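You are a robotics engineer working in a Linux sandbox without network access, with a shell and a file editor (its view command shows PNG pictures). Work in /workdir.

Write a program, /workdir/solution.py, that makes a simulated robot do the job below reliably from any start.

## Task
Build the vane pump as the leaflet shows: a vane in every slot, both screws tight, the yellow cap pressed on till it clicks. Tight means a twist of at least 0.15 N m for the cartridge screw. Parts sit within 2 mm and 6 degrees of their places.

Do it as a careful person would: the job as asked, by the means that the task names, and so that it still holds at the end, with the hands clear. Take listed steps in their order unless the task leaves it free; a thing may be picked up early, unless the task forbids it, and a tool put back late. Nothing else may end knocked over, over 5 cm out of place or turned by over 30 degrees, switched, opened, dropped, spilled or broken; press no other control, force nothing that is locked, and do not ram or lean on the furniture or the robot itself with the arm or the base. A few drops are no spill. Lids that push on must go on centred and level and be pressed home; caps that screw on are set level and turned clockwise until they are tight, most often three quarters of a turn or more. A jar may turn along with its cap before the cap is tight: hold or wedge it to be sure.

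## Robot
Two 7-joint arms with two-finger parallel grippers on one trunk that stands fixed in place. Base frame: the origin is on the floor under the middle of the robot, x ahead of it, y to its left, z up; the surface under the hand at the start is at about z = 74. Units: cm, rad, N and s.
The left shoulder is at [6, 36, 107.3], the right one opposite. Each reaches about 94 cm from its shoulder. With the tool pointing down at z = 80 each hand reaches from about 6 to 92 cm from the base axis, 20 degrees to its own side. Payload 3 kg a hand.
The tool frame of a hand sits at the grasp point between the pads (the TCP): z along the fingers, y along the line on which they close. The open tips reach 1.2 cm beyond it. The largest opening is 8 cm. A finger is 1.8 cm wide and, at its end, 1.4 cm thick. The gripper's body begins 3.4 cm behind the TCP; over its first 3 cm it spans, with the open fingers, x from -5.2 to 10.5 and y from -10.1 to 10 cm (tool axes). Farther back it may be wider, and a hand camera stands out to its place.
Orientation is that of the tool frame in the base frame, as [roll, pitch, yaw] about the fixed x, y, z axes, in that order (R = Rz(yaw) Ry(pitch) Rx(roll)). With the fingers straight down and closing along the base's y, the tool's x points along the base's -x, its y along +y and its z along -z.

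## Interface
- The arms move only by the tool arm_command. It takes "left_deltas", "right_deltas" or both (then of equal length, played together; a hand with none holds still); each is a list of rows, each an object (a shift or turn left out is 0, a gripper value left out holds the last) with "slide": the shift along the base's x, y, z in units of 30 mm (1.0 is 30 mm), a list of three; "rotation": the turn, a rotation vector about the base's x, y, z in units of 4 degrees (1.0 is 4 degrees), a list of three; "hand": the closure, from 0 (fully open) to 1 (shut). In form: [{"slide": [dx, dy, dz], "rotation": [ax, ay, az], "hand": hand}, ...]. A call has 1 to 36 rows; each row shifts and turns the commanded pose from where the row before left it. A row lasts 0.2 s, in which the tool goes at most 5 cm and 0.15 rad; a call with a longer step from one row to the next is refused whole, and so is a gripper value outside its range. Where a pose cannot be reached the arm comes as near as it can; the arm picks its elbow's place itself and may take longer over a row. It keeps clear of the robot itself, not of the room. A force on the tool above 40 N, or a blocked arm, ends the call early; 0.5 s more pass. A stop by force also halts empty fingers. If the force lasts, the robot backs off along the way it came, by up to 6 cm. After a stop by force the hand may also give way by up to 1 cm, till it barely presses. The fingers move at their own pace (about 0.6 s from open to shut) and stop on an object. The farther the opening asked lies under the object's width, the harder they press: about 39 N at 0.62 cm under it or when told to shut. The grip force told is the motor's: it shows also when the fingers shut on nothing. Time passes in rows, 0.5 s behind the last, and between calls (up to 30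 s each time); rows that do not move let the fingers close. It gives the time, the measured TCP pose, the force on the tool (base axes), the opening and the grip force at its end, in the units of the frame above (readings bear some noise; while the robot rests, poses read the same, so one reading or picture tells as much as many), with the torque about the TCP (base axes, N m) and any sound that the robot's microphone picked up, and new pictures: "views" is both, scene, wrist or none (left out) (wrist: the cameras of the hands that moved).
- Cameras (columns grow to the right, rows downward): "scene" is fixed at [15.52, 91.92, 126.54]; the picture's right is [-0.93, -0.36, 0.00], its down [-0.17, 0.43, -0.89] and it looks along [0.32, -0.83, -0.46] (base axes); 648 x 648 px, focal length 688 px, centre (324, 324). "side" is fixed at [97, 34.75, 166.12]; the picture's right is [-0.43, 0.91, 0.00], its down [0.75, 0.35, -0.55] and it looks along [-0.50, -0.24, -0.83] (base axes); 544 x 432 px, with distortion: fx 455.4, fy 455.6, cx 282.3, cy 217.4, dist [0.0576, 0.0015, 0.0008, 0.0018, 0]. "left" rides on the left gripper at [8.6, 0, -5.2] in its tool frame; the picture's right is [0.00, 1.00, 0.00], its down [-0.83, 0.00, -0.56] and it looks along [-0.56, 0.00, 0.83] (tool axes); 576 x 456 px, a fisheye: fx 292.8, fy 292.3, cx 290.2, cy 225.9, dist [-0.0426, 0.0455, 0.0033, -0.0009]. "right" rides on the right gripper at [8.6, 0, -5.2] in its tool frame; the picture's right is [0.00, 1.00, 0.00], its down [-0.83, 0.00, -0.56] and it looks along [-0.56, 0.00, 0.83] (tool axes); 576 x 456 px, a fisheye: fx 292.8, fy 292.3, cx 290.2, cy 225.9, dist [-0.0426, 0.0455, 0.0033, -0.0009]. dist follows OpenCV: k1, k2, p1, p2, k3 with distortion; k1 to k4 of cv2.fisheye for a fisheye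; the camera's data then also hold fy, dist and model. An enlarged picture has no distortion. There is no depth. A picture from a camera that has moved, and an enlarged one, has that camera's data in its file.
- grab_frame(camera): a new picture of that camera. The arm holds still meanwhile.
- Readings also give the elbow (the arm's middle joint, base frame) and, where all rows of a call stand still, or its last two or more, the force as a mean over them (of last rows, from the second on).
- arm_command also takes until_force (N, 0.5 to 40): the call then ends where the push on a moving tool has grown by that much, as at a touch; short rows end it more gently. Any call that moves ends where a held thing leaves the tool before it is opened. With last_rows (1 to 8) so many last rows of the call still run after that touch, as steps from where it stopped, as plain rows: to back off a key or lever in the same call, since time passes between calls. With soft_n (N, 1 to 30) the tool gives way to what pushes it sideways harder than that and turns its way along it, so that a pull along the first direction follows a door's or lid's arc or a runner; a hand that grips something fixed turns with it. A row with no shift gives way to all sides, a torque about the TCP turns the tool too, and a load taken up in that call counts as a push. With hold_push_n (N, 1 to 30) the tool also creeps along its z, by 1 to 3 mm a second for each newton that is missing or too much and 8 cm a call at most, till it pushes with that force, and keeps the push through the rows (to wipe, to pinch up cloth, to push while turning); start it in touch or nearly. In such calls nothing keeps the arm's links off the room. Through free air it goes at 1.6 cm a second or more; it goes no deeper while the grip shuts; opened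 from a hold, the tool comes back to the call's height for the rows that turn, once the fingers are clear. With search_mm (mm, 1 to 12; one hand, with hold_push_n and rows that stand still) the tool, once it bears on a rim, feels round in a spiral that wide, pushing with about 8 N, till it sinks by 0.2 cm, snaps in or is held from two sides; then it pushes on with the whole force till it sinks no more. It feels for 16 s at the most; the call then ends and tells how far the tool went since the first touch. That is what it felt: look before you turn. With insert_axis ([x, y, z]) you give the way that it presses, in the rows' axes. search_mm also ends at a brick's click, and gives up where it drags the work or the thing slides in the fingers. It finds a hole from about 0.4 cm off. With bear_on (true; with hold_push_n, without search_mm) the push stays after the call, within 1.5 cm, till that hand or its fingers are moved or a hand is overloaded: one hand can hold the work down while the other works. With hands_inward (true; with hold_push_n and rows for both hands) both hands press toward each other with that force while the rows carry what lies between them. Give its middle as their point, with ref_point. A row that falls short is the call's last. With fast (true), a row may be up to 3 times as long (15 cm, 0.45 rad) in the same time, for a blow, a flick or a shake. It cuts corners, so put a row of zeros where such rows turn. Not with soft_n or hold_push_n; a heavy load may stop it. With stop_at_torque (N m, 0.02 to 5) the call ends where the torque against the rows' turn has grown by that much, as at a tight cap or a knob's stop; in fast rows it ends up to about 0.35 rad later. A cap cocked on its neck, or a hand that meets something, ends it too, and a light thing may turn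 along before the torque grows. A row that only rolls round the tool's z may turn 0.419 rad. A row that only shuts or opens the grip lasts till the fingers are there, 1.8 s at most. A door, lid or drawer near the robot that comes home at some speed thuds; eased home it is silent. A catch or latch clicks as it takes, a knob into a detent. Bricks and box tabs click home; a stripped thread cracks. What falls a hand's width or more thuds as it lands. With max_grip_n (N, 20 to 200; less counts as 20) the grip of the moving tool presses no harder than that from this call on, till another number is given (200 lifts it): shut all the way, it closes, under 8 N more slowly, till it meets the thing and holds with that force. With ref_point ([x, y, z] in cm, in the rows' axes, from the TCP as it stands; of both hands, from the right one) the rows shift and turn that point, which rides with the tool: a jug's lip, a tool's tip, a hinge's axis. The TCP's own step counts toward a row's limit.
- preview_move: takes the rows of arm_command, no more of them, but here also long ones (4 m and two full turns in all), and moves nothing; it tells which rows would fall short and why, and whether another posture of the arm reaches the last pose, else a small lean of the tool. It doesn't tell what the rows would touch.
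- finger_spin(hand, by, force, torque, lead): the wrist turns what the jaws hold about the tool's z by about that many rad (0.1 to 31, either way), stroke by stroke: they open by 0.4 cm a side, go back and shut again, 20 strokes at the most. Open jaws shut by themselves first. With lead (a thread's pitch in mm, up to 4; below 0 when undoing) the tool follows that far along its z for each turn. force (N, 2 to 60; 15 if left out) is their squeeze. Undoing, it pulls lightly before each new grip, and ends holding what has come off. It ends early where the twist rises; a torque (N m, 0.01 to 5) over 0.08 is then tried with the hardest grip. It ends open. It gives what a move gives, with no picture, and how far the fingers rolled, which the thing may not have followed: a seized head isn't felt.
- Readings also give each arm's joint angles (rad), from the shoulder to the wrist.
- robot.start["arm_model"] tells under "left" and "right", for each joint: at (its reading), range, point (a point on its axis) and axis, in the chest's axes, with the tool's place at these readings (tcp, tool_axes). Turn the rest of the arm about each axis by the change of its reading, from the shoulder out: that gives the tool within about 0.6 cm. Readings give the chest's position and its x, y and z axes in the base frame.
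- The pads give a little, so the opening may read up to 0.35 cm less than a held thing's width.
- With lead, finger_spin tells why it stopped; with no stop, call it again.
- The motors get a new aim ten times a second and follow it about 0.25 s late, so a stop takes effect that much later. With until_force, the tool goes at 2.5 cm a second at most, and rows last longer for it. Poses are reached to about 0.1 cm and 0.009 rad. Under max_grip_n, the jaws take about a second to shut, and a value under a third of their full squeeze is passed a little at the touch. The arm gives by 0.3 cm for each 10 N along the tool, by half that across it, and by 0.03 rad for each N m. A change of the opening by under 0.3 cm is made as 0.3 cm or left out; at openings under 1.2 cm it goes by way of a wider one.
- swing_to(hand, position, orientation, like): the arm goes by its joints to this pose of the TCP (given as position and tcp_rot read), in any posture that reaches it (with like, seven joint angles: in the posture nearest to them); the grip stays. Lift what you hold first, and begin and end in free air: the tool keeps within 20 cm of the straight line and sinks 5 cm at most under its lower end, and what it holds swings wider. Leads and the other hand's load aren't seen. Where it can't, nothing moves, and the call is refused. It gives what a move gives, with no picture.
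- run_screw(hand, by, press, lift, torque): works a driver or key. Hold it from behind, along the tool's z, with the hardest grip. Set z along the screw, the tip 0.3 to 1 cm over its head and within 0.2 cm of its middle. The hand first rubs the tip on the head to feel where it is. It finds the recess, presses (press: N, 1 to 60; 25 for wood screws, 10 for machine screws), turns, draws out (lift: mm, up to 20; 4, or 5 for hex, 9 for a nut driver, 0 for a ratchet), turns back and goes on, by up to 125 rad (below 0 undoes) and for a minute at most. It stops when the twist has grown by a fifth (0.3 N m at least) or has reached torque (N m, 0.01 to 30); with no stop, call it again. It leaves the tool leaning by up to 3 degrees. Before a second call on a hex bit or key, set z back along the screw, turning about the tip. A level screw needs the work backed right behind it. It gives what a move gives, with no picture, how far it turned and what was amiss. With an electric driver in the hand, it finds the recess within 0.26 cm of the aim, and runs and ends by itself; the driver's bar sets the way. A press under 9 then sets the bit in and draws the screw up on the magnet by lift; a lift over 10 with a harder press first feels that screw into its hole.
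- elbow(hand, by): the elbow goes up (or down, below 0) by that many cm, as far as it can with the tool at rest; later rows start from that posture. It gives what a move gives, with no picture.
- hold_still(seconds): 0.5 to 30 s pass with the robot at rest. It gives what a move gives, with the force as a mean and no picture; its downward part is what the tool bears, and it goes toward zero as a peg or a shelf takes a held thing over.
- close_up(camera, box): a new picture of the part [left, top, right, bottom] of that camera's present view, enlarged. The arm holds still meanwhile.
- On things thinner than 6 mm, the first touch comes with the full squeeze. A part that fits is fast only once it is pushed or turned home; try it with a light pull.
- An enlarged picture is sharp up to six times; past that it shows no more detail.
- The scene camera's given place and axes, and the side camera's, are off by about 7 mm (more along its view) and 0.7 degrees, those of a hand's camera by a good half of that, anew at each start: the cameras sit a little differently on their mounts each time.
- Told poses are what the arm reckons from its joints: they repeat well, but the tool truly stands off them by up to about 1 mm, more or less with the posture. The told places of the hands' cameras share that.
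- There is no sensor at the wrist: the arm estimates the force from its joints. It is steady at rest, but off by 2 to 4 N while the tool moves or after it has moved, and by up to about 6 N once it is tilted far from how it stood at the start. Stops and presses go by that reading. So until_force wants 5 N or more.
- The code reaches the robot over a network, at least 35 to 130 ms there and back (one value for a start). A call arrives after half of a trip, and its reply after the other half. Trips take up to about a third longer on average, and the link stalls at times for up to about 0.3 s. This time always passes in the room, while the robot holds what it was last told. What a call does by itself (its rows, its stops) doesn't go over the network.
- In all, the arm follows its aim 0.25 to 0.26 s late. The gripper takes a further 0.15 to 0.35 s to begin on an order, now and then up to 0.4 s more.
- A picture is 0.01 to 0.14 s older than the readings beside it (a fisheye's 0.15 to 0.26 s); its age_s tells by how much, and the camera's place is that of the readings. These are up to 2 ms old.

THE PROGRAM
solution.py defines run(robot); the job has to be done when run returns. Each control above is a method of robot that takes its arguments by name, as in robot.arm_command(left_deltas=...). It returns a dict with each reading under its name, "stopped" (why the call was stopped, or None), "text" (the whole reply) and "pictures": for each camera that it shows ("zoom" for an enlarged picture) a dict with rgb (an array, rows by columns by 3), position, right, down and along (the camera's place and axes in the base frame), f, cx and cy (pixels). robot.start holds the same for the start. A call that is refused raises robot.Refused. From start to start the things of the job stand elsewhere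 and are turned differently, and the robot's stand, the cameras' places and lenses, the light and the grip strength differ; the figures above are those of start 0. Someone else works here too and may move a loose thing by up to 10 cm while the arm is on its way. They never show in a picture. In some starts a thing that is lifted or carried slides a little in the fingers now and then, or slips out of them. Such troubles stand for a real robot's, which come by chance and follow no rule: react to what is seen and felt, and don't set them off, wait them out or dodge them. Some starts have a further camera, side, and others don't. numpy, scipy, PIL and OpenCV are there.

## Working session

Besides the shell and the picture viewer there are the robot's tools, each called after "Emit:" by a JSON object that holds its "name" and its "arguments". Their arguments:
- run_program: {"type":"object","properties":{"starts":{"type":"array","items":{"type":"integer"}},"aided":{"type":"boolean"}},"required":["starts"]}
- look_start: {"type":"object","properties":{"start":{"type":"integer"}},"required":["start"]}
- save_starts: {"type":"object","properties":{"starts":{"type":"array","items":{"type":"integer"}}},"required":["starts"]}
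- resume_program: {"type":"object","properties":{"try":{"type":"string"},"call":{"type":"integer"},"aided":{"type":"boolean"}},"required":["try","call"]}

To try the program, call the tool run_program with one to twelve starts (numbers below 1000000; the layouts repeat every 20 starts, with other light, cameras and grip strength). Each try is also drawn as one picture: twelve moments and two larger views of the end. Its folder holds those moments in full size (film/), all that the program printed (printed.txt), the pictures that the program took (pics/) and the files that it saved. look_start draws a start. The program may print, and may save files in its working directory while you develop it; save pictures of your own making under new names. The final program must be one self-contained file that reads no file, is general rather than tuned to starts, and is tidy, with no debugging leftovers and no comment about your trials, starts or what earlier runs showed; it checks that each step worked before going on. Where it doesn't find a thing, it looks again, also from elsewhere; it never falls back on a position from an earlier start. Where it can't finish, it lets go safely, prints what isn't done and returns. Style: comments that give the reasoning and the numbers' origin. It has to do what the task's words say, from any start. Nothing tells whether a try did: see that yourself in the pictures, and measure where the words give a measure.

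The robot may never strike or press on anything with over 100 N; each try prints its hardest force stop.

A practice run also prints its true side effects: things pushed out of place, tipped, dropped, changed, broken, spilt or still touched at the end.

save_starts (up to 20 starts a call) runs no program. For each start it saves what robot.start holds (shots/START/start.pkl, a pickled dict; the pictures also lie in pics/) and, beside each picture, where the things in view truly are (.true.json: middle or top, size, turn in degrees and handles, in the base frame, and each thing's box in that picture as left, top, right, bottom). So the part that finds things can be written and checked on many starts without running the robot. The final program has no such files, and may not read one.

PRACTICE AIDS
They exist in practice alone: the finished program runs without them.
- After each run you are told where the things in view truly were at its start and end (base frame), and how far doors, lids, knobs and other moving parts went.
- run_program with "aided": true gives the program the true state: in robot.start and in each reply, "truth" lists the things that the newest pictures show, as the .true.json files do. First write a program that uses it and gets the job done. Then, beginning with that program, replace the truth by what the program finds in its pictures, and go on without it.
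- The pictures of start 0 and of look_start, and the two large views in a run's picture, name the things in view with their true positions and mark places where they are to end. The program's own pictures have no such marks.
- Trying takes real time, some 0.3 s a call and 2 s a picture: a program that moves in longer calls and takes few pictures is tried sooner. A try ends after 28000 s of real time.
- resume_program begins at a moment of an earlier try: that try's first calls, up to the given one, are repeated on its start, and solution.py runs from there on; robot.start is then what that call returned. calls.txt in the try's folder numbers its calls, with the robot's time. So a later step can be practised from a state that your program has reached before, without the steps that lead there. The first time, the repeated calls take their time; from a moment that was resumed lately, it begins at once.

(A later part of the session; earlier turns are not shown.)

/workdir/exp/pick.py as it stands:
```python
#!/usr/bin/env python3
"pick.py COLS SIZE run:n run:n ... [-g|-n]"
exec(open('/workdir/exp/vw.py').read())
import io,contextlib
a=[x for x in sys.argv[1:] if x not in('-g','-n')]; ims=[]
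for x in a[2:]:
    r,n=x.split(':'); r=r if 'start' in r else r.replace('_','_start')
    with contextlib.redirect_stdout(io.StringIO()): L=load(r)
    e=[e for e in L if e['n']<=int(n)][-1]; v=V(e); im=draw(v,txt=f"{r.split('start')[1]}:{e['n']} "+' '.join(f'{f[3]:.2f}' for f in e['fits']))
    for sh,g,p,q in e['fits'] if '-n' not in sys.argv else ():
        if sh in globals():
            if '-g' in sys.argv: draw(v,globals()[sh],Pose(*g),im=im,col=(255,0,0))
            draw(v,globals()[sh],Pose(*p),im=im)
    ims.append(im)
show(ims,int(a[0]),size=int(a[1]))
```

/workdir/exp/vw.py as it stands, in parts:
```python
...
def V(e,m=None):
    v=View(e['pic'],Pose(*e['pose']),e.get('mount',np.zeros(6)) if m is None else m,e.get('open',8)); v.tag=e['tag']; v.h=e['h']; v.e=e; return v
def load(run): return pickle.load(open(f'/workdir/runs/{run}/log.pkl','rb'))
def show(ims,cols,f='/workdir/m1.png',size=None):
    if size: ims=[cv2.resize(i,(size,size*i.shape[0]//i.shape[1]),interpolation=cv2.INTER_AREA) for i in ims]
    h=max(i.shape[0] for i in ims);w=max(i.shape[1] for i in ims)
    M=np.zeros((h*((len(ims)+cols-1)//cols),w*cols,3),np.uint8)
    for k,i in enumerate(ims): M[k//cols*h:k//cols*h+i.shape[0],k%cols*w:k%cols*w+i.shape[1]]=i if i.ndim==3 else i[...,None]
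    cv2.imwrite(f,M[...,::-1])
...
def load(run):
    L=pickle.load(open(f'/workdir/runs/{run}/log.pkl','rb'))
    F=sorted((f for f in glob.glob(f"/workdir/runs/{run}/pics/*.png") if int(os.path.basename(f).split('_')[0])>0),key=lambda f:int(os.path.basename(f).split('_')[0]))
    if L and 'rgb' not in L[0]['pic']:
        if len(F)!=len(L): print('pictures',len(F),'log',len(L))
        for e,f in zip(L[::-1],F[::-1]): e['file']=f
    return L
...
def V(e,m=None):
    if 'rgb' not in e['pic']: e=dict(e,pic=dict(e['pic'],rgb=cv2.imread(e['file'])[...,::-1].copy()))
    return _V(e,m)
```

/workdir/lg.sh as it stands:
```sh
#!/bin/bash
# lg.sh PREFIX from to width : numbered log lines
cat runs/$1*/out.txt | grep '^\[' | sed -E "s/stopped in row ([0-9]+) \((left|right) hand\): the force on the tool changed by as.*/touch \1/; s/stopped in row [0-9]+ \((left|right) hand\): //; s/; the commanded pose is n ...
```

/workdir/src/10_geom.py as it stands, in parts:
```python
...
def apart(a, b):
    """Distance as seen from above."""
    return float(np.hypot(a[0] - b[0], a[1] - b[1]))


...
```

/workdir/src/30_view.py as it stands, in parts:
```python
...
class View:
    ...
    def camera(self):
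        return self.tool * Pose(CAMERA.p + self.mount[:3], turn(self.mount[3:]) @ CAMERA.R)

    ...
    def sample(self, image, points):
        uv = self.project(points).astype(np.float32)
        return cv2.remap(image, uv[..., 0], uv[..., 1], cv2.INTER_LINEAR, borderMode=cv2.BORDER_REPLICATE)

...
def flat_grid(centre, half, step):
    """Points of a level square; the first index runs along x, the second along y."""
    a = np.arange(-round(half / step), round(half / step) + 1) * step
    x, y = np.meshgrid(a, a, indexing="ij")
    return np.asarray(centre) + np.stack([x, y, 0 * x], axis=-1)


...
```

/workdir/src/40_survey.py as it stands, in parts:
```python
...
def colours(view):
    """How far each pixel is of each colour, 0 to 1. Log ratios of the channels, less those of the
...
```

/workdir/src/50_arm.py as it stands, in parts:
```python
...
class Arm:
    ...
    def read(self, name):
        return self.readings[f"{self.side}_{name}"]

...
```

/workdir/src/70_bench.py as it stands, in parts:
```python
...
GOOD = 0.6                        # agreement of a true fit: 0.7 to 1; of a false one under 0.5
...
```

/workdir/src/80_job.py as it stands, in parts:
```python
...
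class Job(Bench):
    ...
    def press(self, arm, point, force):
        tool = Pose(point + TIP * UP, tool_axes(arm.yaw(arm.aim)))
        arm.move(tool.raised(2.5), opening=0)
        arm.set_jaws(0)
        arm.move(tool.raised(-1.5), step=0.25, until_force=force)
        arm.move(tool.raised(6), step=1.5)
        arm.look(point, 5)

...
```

View /workdir/m1.png

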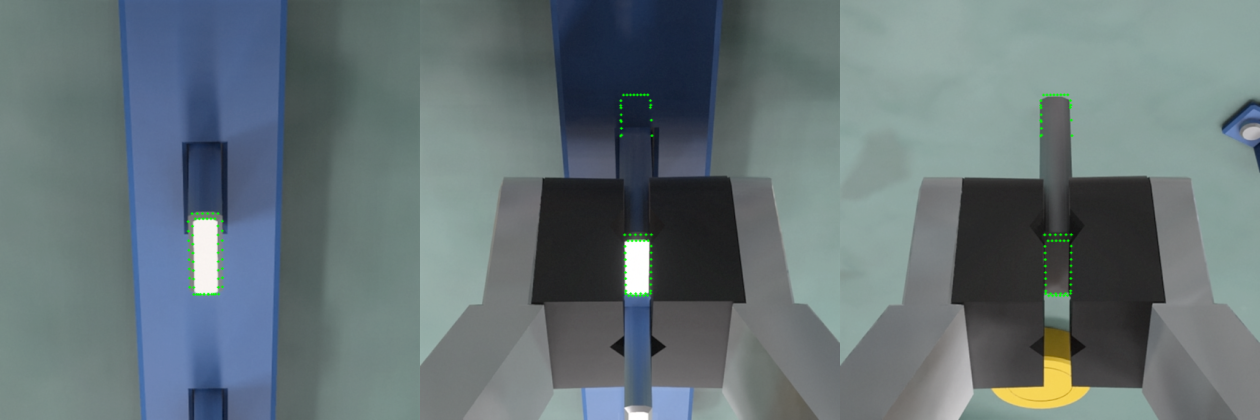

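```bash
cd /workdir
./lg.sh 023_start10 118 168 130 200 | grep -E 'locate|stock|TROUBLE|uf|plan' | sed -E 's/stock.*(ring[^ ]*).*/stock \1/'; python3 - <<'E'
import pickle,numpy as np
np.set_printoptions(precision=2,suppress=True)
st=pickle.load(open('shots/13/start.pkl','rb')); m=st['arm_model']['right']
print(m.keys() if isinstance(m,dict) else type(m))
for j in m['joints']: print(j)
print({k:v for k,v in m.items() if k!='joints'})
E
grep -n -A3 '^222\b' runs/023_start13/calls.txt | cut -c1-200 | head -3
```

```text
[123] locate#123 RING [33.36 6.86 74. ] y21.2 l0.0 d=[0.07 0.15 0. ] q=0.60
[123] TROUBLE the ring isn't where it was seen
[154] stock body(48.7,-1.1)0.96 rack(32.0,-20.0)0.98 rack(42.0,31.1)0.98 rack(33.1,31.2)0.97 key(43.0,-28.9)0.96 plate(54.3,-21.5)
[158] locate#158 RING [33.37 6.87 74. ] y21.2 l0.0 d=[-0.02 0.19 0. ] q=0.72
[158] plan ring left pick yaw -1.20 tilt 0.00 put yaw -1.62 tilt 0.00
[161] locate#161 RING [33.4 6.85 74. ] y21.1 l0.0 d=[ 0.03 -0.03 0. ] q=0.75
[163] l n7 {uf8} t=249.8 p=[29.88 5.58 76.19] e=[-0. 0.09 -0.11] r=[ 5 0 -2] F=[0.1, 0.3, 1.5] o=2.37
[167] TROUBLE the jaws read 0.0 cm on the ring
dict_keys(['at', 'range', 'point', 'axis', 'slides', 'tcp', 'tool_axes'])
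222:222 337.0 s arm_command
223-223 338.6 s hold_still
224-224 338.6 s grab_frameTraceback (most recent call last):
  File "<stdin>", line 5, in <module>
KeyError: 'joints'
```

```bash
cd /workdir && ./lg.sh 023_start13 219 222 140 | cut -c1-140; ./lg.sh 023_start13 276 279 140 | grep -v stock; ./lg.sh 023_start13 311 312 140| grep -v stock;  ./lg.sh 023_start17 149 151 140; python3 - <<'E'
import pickle,numpy as np
np.set_printoptions(precision=2,suppress=True,linewidth=200)
st=pickle.load(open('shots/13/start.pkl','rb')); m=st['arm_model']['right']
for k,v in m.items(): print(k,np.round(np.array(v,float),2).tolist())
E
```

```text
[220] === step 7 fit vane sim 324.0 real 520
[220] plan vane right pick yaw 1.57 tilt 0.00 put yaw -0.46 tilt 0.00
[221] l n19 t=329.2 p=[ 24.05 56.02 111. ] e=[0.05 0.02 0. ] r=[3 2 6] F=[1.0, -0.3, 1.5] o=1.31
[222] r n21 t=337.0 p=[31.85 10.46 87.77] e=[ -1.35 -12.45 4.17] r=[ 5 -2 -341] F=[0.3, 0.3, -0.1] o=1.54
[222] TROUBLE the right arm didn't get where it was sent
[277] === step 8 fit vane sim 412.6 real 635
[277] plan vane left pick yaw -1.57 tilt 0.00 put yaw 0.17 tilt 0.00
[278] r n21 t=418.6 p=[ 24.16 -56.03 111.04] e=[ 0.16 -0.03 0.04] r=[ 0 3 -6] F=[-0.4, -0.5, -0.3] o=1.31
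[279] l n18 t=422.6 p=[34.92 41.09 94.43] e=[-7.09 9.88 10.83] r=[ -3 -2 866] F=[1.3, -0.9, 1.6] o=1.6
[279] TROUBLE the left arm didn't get where it was sent
[311] r n12 t=464.9 p=[ 24.05 -55.87 111.05] e=[0.05 0.13 0.05] r=[-1 -1 -6] F=[0.3, 0.1, -1.4] o=1.31
[312] l n18 t=468.1 p=[34.59 41.42 95. ] e=[-7.42 10.21 11.4 ] r=[ 6 4 897] F=[1.3, -1.7, 0.7] o=1.6
[312] TROUBLE the left arm didn't get where it was sent
[149] locate#149 ROTOR [29.28 4.62 74. ] y138.6 l0.0 d=[-0.13 -0.03 0. ] q=0.91
[149] plan rotor right pick yaw 0.85 tilt 0.00 put yaw 1.43 tilt 0.00
[150] l n19 t=246.5 p=[ 23.85 55.92 110.89] e=[-0.15 -0.08 -0.11] r=[-4 -5 -6] F=[-0.8, 0.5, -0.9] o=1.76
[151] r n17 t=248.6 p=[ 25.4 -38.62 102.88] e=[ -3.88 -43.24 19.93] r=[ -7 3 -1029] F=[0.0, 0.9, 1.2] o=6.59
[151] TROUBLE the right arm didn't get where it was sent
at [0.48, 0.51, 0.08, 1.41, -0.04, 1.22, 0.57]
range [[-2.86, 2.86], [-1.73, 1.73], [-2.86, 2.86], [0.1, 3.04], [-2.86, 2.86], [-0.58, 3.12], [-3.65, 2.08]]
point [[6.0, -36.0, 0.0], [6.0, -36.0, 0.0], [19.76, -28.78, 27.52], [25.79, -24.86, 23.48], [58.76, -4.23, 18.06], [58.76, -4.23, 18.06], [66.19, 0.52, 7.37]]
axis [[0.0, 0.0, 1.0], [-0.46, 0.89, 0.0], [0.44, 0.23, 0.87], [-0.53, 0.85, 0.04], [0.79, 0.51, -0.34], [-0.54, 0.84, 0.0], [0.0, 0.0, -1.0]]
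slides [0.0, 0.0, 0.0, 0.0, 0.0, 0.0, 0.0]
tcp [66.2, 0.52, -2.63]
tool_axes [[-1.0, 0.0, -0.0], [0.0, 1.0, 0.0], [0.0, 0.0, -1.0]]
```

```bash
cd /workdir && ./lg.sh 023_start19 522 537 130 | grep -v 'plan'; exp/pick.py 4 330 023_19:526 023_19:532 023_19:541 023_19:548; ./lg.sh 023_start15 556 560 190 | grep run_; ./lg.sh 023_start15 561 655 210 200| grep -E 'run_' | sed -E "s/\{[^}]*\}//; s/ e=.*o=/ o=/"
```

```text
[523] locate#523 SCREW [ 59.64 -16.27 74.37] y20.0 l86.1 d=[-4.78 -1.59 0. ] q=0.70
[524] r n3 t=711.1 p=[ 63.95 -14.79 81.98] e=[ 0.09 -0.05 -0.03] r=[ 3 -3 1] F=[0.4, -0.9, 1.7] o=2.32
[526] locate#526 SCREW [ 59.6 -16.25 74.37] y19.7 l86.1 d=[-0.04 0.02 0. ] q=0.85
[527] r n1 t=713.1 p=[ 63.89 -14.74 79. ] e=[ 0.06 -0. -0.01] r=[ 1 1 -2] F=[-0.8, -0.1, 1.0] o=2.32
[528] r n7 {uf8} t=715.1 p=[ 63.93 -14.75 75.46] e=[ 0.1 -0.01 -0.05] r=[2 0 0] F=[-0.3, -0.1, 1.1] o=2.32
[529] r n1 t=715.9 p=[ 63.83 -14.77 75.46] e=[ 0. -0.03 -0.05] r=[2 0 0] F=[-0.3, -0.9, 1.4] o=2.32
[530] r n1 t=717.0 p=[ 63.82 -14.73 75.45] e=[-0.01 0.01 -0.06] r=[-2 -5 -2] F=[-0.5, -1.1, 2.0] o=1.2
[532] held#532 SCREW TRUE vane d=[-9.36 15.18 -7.28] yaw -92.0 vs 16 tilt 0 vs 86 o=1.2 SLID
[533] r n4 t=719.5 p=[ 63.79 -14.74 79.56] e=[-0.04 -0. 0.05] r=[-4 -6 -1] F=[0.3, -1.6, 0.6] o=1.2
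[534] r n11 t=722.3 p=[61.28 -8.31 79.38] e=[-0.05 0.02 -0.08] r=[-3 5 2] F=[-0.1, -1.6, 1.6] o=1.2
[535] r n11 {uf8} t=725.0 p=[61.31 -8.33 75.43] e=[-0.02 0. 0.07] r=[-3 5 2] F=[0.4, -0.8, 4.3] o=1.2
[536] r n1 t=726.0 p=[61.33 -8.35 75.41] e=[ 0. -0.02 0.05] r=[-1 3 3] F=[0.7, -0.8, 2.6] o=1.8 STOP the force on the tool passed 
[537] r n4 t=727.5 p=[61.29 -8.35 81.44] e=[-0.04 -0.02 0.08] r=[-2 2 3] F=[0.2, -1.2, 0.5] o=2.12
[559] r run_ n0 {'hand': 'right', 'by': 60, 'press': 10, 'lift': 5, 'torque': 0.4} t=813.9 p=[ 35.98 -15.4 91.51] e=[-0.03 -0.1 -0.51] r=[ -3 24 -2750] F=[-2.3, 0.0, -1.2] o=1.56 >>['turned:
[569] r run_ n0  t=875.3 p=[ 35.92 -15.43 91.16] o=1.56 >>['turned: 4.904']
[577] r run_ n0  t=935.4 p=[ 35.86 -15.5 91.06] o=1.56 >>['turned: 4.922']
[587] r run_ n0  t=997.1 p=[ 35.88 -15.41 90.8 ] o=1.56 >>['turned: 5.079']
[595] r run_ n0  t=1023.0 p=[ 35.93 -15.29 90.14] o=1.56 STOP the twist has grown >>['t
[604] r run_ n0  t=1091.4 p=[ 29.73 -11.6 91.76] o=1.56 >>['turned: 5.952']
[612] r run_ n0  t=1160.2 p=[ 29.8 -11.64 91.14] o=1.56 >>['turned: 5.445']
[620] r run_ n0  t=1220.8 p=[ 29.79 -11.73 90.99] o=1.56 >>['turned: 4.73']
[628] r run_ n0  t=1278.8 p=[ 29.85 -11.47 90.11] o=1.56 STOP the twist has grown >>['t
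[636] r run_ n0  t=1303.2 p=[ 35.88 -15.38 90.1 ] o=1.56 STOP the twist has grown >>['t
[643] r run_ n0  t=1327.4 p=[ 29.81 -11.53 90.1 ] o=1.58 STOP the twist has grown >>[
```

View /workdir/m1.png

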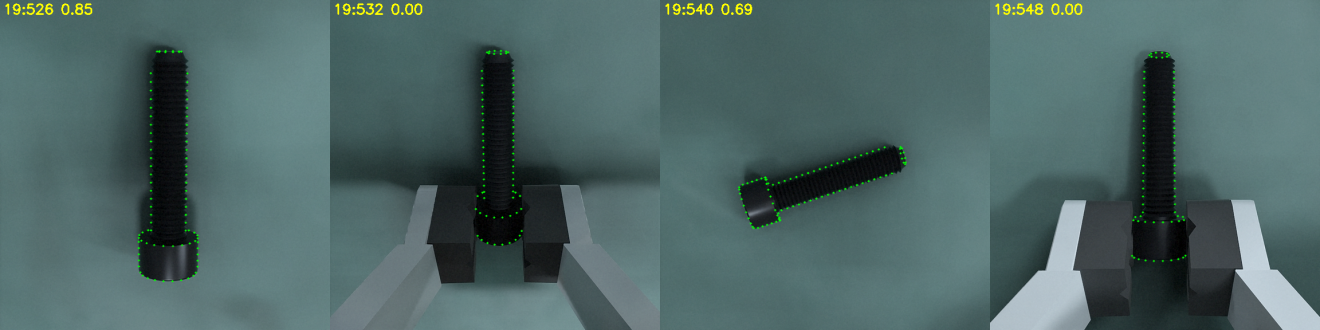

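```bash
cd /workdir
cat > exp/t10.py <<'E'
exec(open('/workdir/exp/vw.py').read())
ims=[]
for r,P,n0 in(('023_start11',(49.7,11.9,74.4),349),('023_start12',(59.4,-10.4,74.4),88)):
    L=[e for e in load(r) if e['n']>n0 and e['pic'].get('model')=='fisheye']; P=np.array(P)
    vs=sorted((V(e) for e in L),key=lambda v:apart(v.camera().p,P))[:2]
    for v in vs:
        g=flat_grid(P,9,.06)[::-1,::-1]; c=colours(v); ims+=[v.sample(v.rgb,g),(255*v.sample(np.clip(1-c['bench']-c['blue']-c['red'],0,1),g)).astype(np.uint8)]
show(ims,4)
E
python3 exp/t10.py
```

```text
(no output)
```

View /workdir/m1.png

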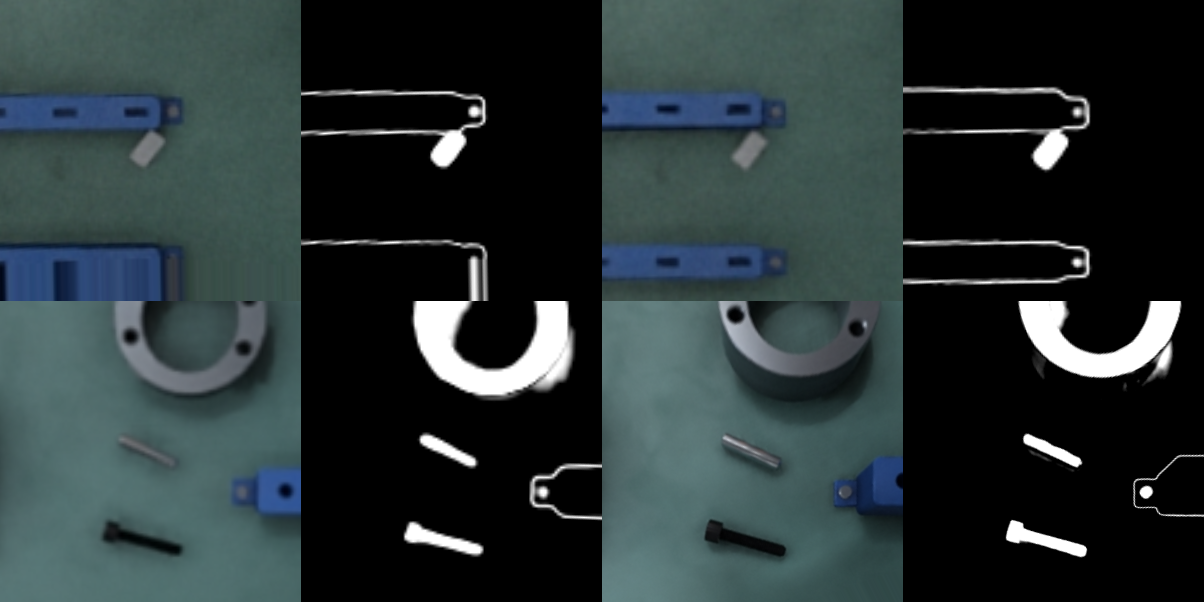

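```bash
cd /workdir && ls src exp && wc -l src/*.py && cat src/00*.py src/1*.py src/2*.py
```

```text
exp:
arm0.py
dev.py
ml0.npy
o1.py
o2.py
off.py
pick.py
s1.py
s2.py
t1.py
t10.py
t2.py
t3.py
t4.py
t5.py
t6.py
t7.py
t8.py
t9.py
vw.py
x1.py
x2.py
x3.py

src:
00_head.py
10_geom.py
20_shapes.py
30_view.py
40_survey.py
50_arm.py
60_parts.py
70_bench.py
80_job.py
   10 src/00_head.py
   79 src/10_geom.py
  148 src/20_shapes.py
  232 src/30_view.py
  168 src/40_survey.py
  138 src/50_arm.py
  109 src/60_parts.py
  154 src/70_bench.py
  303 src/80_job.py
 1341 total
from collections import namedtuple

import cv2
import numpy as np
from scipy.optimize import least_squares
from scipy.spatial.transform import Rotation

PI = np.pi
TABLE = 74.0                      # height of the bench top, from the task
UP = np.array([0.0, 0.0, 1.0])


# ---------------------------------------------------------------- geometry

def turn(vector):
    return Rotation.from_rotvec(vector).as_matrix()


def turn_between(a, b):
    """The rotation vector (base axes) that takes orientation a to b."""
    return Rotation.from_matrix(b @ a.T).as_rotvec()


def about_z(angle):
    return turn([0, 0, angle])


def tool_axes(yaw, tilt=0.0):
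    """Fingers down, the camera on the side opposite to `yaw`; tilt > 0 lifts the camera."""
    return about_z(yaw) @ turn([0, tilt, 0]) @ np.diag([-1.0, 1.0, -1.0])


def wrap(angle, period=2 * PI):
    return (angle + period / 2) % period - period / 2


def heading(angle):
    return np.array([np.cos(angle), np.sin(angle), 0.0])


def at_height(point, z):
    return np.array([point[0], point[1], z], float)


def apart(a, b):
    """Distance as seen from above."""
    return float(np.hypot(a[0] - b[0], a[1] - b[1]))


def polar(radius, degrees, z=0.0):
    return radius * heading(np.radians(degrees)) + z * UP


class Pose:
    """A place `p` and axes `R`; `a * b` is b given in a's frame."""

    def __init__(self, p=(0, 0, 0), R=np.eye(3)):
        self.p, self.R = np.array(p, float), R

    def __mul__(self, other):
        return Pose(self.out(other.p), self.R @ other.R)

    def inverse(self):
        return Pose(-self.p @ self.R, self.R.T)

    def out(self, points):
        return np.asarray(points) @ self.R.T + self.p

    def into(self, points):
        return (np.asarray(points) - self.p) @ self.R

    def raised(self, height):
        return Pose(self.p + height * UP, self.R)

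    @property
    def yaw(self):
        return float(np.arctan2(self.R[1, 0], self.R[0, 0]))

    @property
    def lean(self):
        return float(np.arccos(np.clip(self.R[2, 2], -1, 1)))


def standing(point, yaw=0.0):
    return Pose(point, about_z(yaw))


def block(x, y, z, counts):
    return np.stack(np.meshgrid(*(np.linspace(*ends, n) for ends, n in zip((x, y, z), counts))), -1).reshape(-1, 3)


# ---------------------------------------------------------------- the parts' shapes
# Sizes are in cm, measured on enlarged pictures of the parts. A part's frame has its origin in
# the middle of its foot, z up and x along the long axis of the pump's flange. An edge is a row
# of points, each with its direction. Rims are given where the top face meets the chamfer.

def arc(radius, z, count, centre=(0, 0), start=0.0, end=2 * PI):
    a = start + (np.arange(count) + 0.5) / count * (end - start)
    return np.stack([centre[0] + radius * np.cos(a), centre[1] + radius * np.sin(a), z + 0 * a,
                     -np.sin(a), np.cos(a), 0 * a], axis=1)


def line(a, b, count):
    a, b = np.array(a, float), np.array(b, float)
    t = (np.arange(count)[:, None] + 0.8) / (count + 0.6)
    return np.hstack([a + t * (b - a), np.tile((b - a) / np.linalg.norm(b - a), (count, 1))])


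def placed(edges, pose):
    return np.hstack([pose.out(edges[:, :3]), edges[:, 3:] @ pose.R.T])


class Shape:
    """What a camera sees of a part: fixed edges, and the outlines of its round pieces.

    rounds are cylinders (radius, z0, z1) about z; boxes are (hx, hy, z0, z1). Both hide
    what lies behind them. period is the turn about z after which the part looks the same.
    """

    def __init__(self, edges=(), rounds=(), boxes=(), outlined=False, period=0.0):
        self.edges, self.rounds, self.boxes = list(edges), rounds, boxes
        self.outlined, self.period = outlined, period

    def contains(self, points):
        r, z = np.hypot(points[..., 0], points[..., 1]), points[..., 2]
        inside = np.zeros(z.shape, bool)
        for radius, z0, z1 in self.rounds:
            inside |= (r < radius - 0.02) & (z > z0 + 0.02) & (z < z1 - 0.02)
        for hx, hy, z0, z1 in self.boxes:
            inside |= ((abs(points[..., 0]) < hx - 0.01) & (abs(points[..., 1]) < hy - 0.01)
                       & (z > z0) & (z < z1 - 0.01))
        return inside

    def seen(self, view, pose):
        """The edges that this view shows of the part at `pose`, in the part's frame."""
        eye = pose.into(view.camera().p)
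        edges = list(self.edges)
        for radius, z0, z1 in self.rounds if self.outlined else ():
            side, away = np.arctan2(eye[1], eye[0]), np.hypot(eye[0], eye[1])
            if away > 1.5 * radius:
                for a in side + np.arccos(radius / away) * np.array([-1, 1]):
                    foot = radius * heading(a)
                    edges.append(line(foot + z0 * UP, foot + z1 * UP, int(2 + 5 * (z1 - z0))))
        edges = np.vstack(edges)
        rays = eye - edges[:, :3]
        rays /= np.linalg.norm(rays, axis=1, keepdims=True)
        track = edges[:, None, :3] + rays[:, None] * np.geomspace(0.1, 9, 40)[:, None]
        hidden = self.contains(track) | view.in_fingers(pose.out(track))
        return edges[~hidden.any(axis=1) & view.shows(pose.out(edges[:, :3]))]


BOLT_CIRCLE = 3.6
PIN_ANGLES, SCREW_ANGLES = (66, 246), (114, 294)      # the leaflet's pins go in the wider holes
FACE = 3.6                                            # the body's top face over its foot
THICK = 2.2                                           # height of ring, rotor, vanes and plate
DISC = 0.78                                           # the plate's disc, round its hub
PIN_LONG, BUSH_TALL, CAP_TALL = 3.8, 2.0, 1.2
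SHANK, HEAD = 4.0, 0.8                                # M8 x 40 socket screws


def bolt_holes(z, pin_radius, screw_radius):
    return [arc(radius, z, 12, polar(BOLT_CIRCLE, a))
            for radius, angles in ((pin_radius, PIN_ANGLES), (screw_radius, SCREW_ANGLES))
            for a in angles]


def ports(z, inner, outer, half, angles):
    edges = []
    for a in angles:
        edges += [arc(r, z, 5, (0, 0), *np.radians([a - half, a + half])) for r in (inner, outer)]
        edges += [line(polar(inner, b, z), polar(outer, b, z), 2) for b in (a - half, a + half)]
    return edges


def rotor_slots(z):
    one = np.vstack([line((1.345, y, z), (2.6, y, z), 4) for y in (-0.304, 0.304)]
                    + [line((1.345, -0.3, z), (1.345, 0.3, z), 2), arc(2.625, z, 4, (0, 0), 0.15, 0.48)])
    return [placed(one, standing((0, 0, 0), k * PI / 5)) for k in range(10)]


def rotor_bore(z):
    return ([arc(0.92, z, 10, (0, 0), a - 0.8, a + 0.8) for a in (0, PI)]
            + [line((-0.55, y, z), (0.55, y, z), 10) for y in (-0.72, 0.72)])


def ring_top(z):
    oval = arc(1, z, 48) * [3.245, 2.868, 1, 3.245, 2.868, 1]
    return [arc(4.355, z, 48), oval] + bolt_holes(z, 0.503, 0.503)


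def rectangle(hx, hy, z, counts):
    return ([line((-hx, y, z), (hx, y, z), counts[0]) for y in (-hy, hy)]
            + [line((x, -hy, z), (x, hy, z), counts[1]) for x in (-hx, hx)])


def handle():
    """The key's T-handle: a box of 7.6 x 1.6 x 2 cm with 4 mm chamfers, 8 cm over its tip."""
    edges = rectangle(3.4, 0.4, 10, (14, 3)) + rectangle(3.4, 0.4, 8, (14, 3))
    corners = [(3.4, 0.8), (3.8, 0.4), (3.8, -0.4), (3.4, -0.8)]
    corners += [(-x, -y) for x, y in corners]
    for a, b in zip(corners, corners[1:] + corners[:1]):
        edges += [line((*a, z), (*b, z), int(2 + 1.8 * apart(a, b))) for z in (8.4, 9.6)]
        edges.append(line((*a, 8.4), (*a, 9.6), 3))
    return edges


SHAFT = [(0.87, FACE, 5.7), (0.5, 5.7, 7.8)]          # with two flats up to 5.7, then round
SHAFT_TOP = arc(0.444, 7.8, 12)
BODY = Shape([arc(4.45, FACE, 48), SHAFT_TOP] + bolt_holes(FACE, 0.48, 0.42)
             + ports(FACE, 2.115, 2.6, 16.8, (45, 135, 225, 315)), SHAFT, period=PI)
RING = Shape(ring_top(THICK), period=PI)
ROTOR = Shape(rotor_slots(THICK) + rotor_bore(THICK), period=PI)
PLATE = Shape([arc(4.39, DISC, 48), arc(1.72, THICK, 24), arc(1.013, THICK, 20)]
              + bolt_holes(DISC, 0.479, 0.479), [(1.75, DISC, THICK)], period=PI)
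BUSH = Shape([arc(1.27, BUSH_TALL, 32), arc(0.635, BUSH_TALL, 20), arc(0.87, 0, 24)],
             [(0.88, 0, BUSH_TALL - 0.25), (1.3, BUSH_TALL - 0.25, BUSH_TALL)], outlined=True)
CAP = Shape([arc(2.13, CAP_TALL, 40), arc(2.2, 0, 40)], [(2.2, 0, CAP_TALL - 0.07)], outlined=True)
PIN = Shape([arc(0.28, PIN_LONG, 12), arc(0.4, PIN_LONG - 0.12, 12), arc(0.4, 0.12, 12), arc(0.28, 0, 12)],
            [(0.4, 0.12, PIN_LONG - 0.12)], outlined=True)
PIN_IN_HOLE = Shape([arc(0.28, PIN_LONG, 16), arc(0.4, PIN_LONG - 0.12, 16)],
                    [(0.4, 1.9, PIN_LONG - 0.12)], outlined=True)
VANE_TOP = rectangle(0.56, 0.15, THICK, (8, 6)) + rectangle(0.6, 0.2, THICK - 0.05, (8, 6))
VANE_IN_RACK = Shape(VANE_TOP, boxes=[(0.6, 0.2, 0, THICK - 0.05)], period=PI)
VANE = Shape(VANE_TOP + rectangle(0.6, 0.2, 0.05, (8, 8))
             + [line((x, y, 0), (x, y, THICK), 8) for x in (-0.57, 0.57) for y in (-0.2, 0.2)],
             boxes=[(0.56, 0.2, 0.05, THICK - 0.05)], period=PI)
SCREW = Shape([arc(0.62, SHANK + HEAD, 20), arc(0.65, SHANK, 20), arc(0.25, 0, 10)],
              [(0.38, 0.3, SHANK), (0.65, SHANK, SHANK + HEAD)], outlined=True, period=2 * PI)
KEY = Shape(handle(), boxes=[(3.4, 0.4, 8.02, 9.98), (3.4, 0.79, 8.4, 9.6), (3.6, 0.6, 8.3, 9.7),
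                             (3.79, 0.4, 8.4, 9.6)], period=PI)

# The pump as it looks from above at its stages, in the body's frame.
PUMP_WITH_RING = Shape(ring_top(FACE + THICK) + [SHAFT_TOP], SHAFT, period=PI)
PUMP_WITH_ROTOR = Shape(rotor_slots(FACE + THICK) + [SHAFT_TOP], SHAFT, period=PI)
PUMP_WITH_PLATE = Shape([arc(4.39, FACE + THICK + DISC, 48), arc(1.72, FACE + 2 * THICK, 24)]
                        + bolt_holes(FACE + THICK + DISC, 0.479, 0.479),
                        [(1.75, FACE + THICK + DISC, FACE + 2 * THICK)], period=PI)
```

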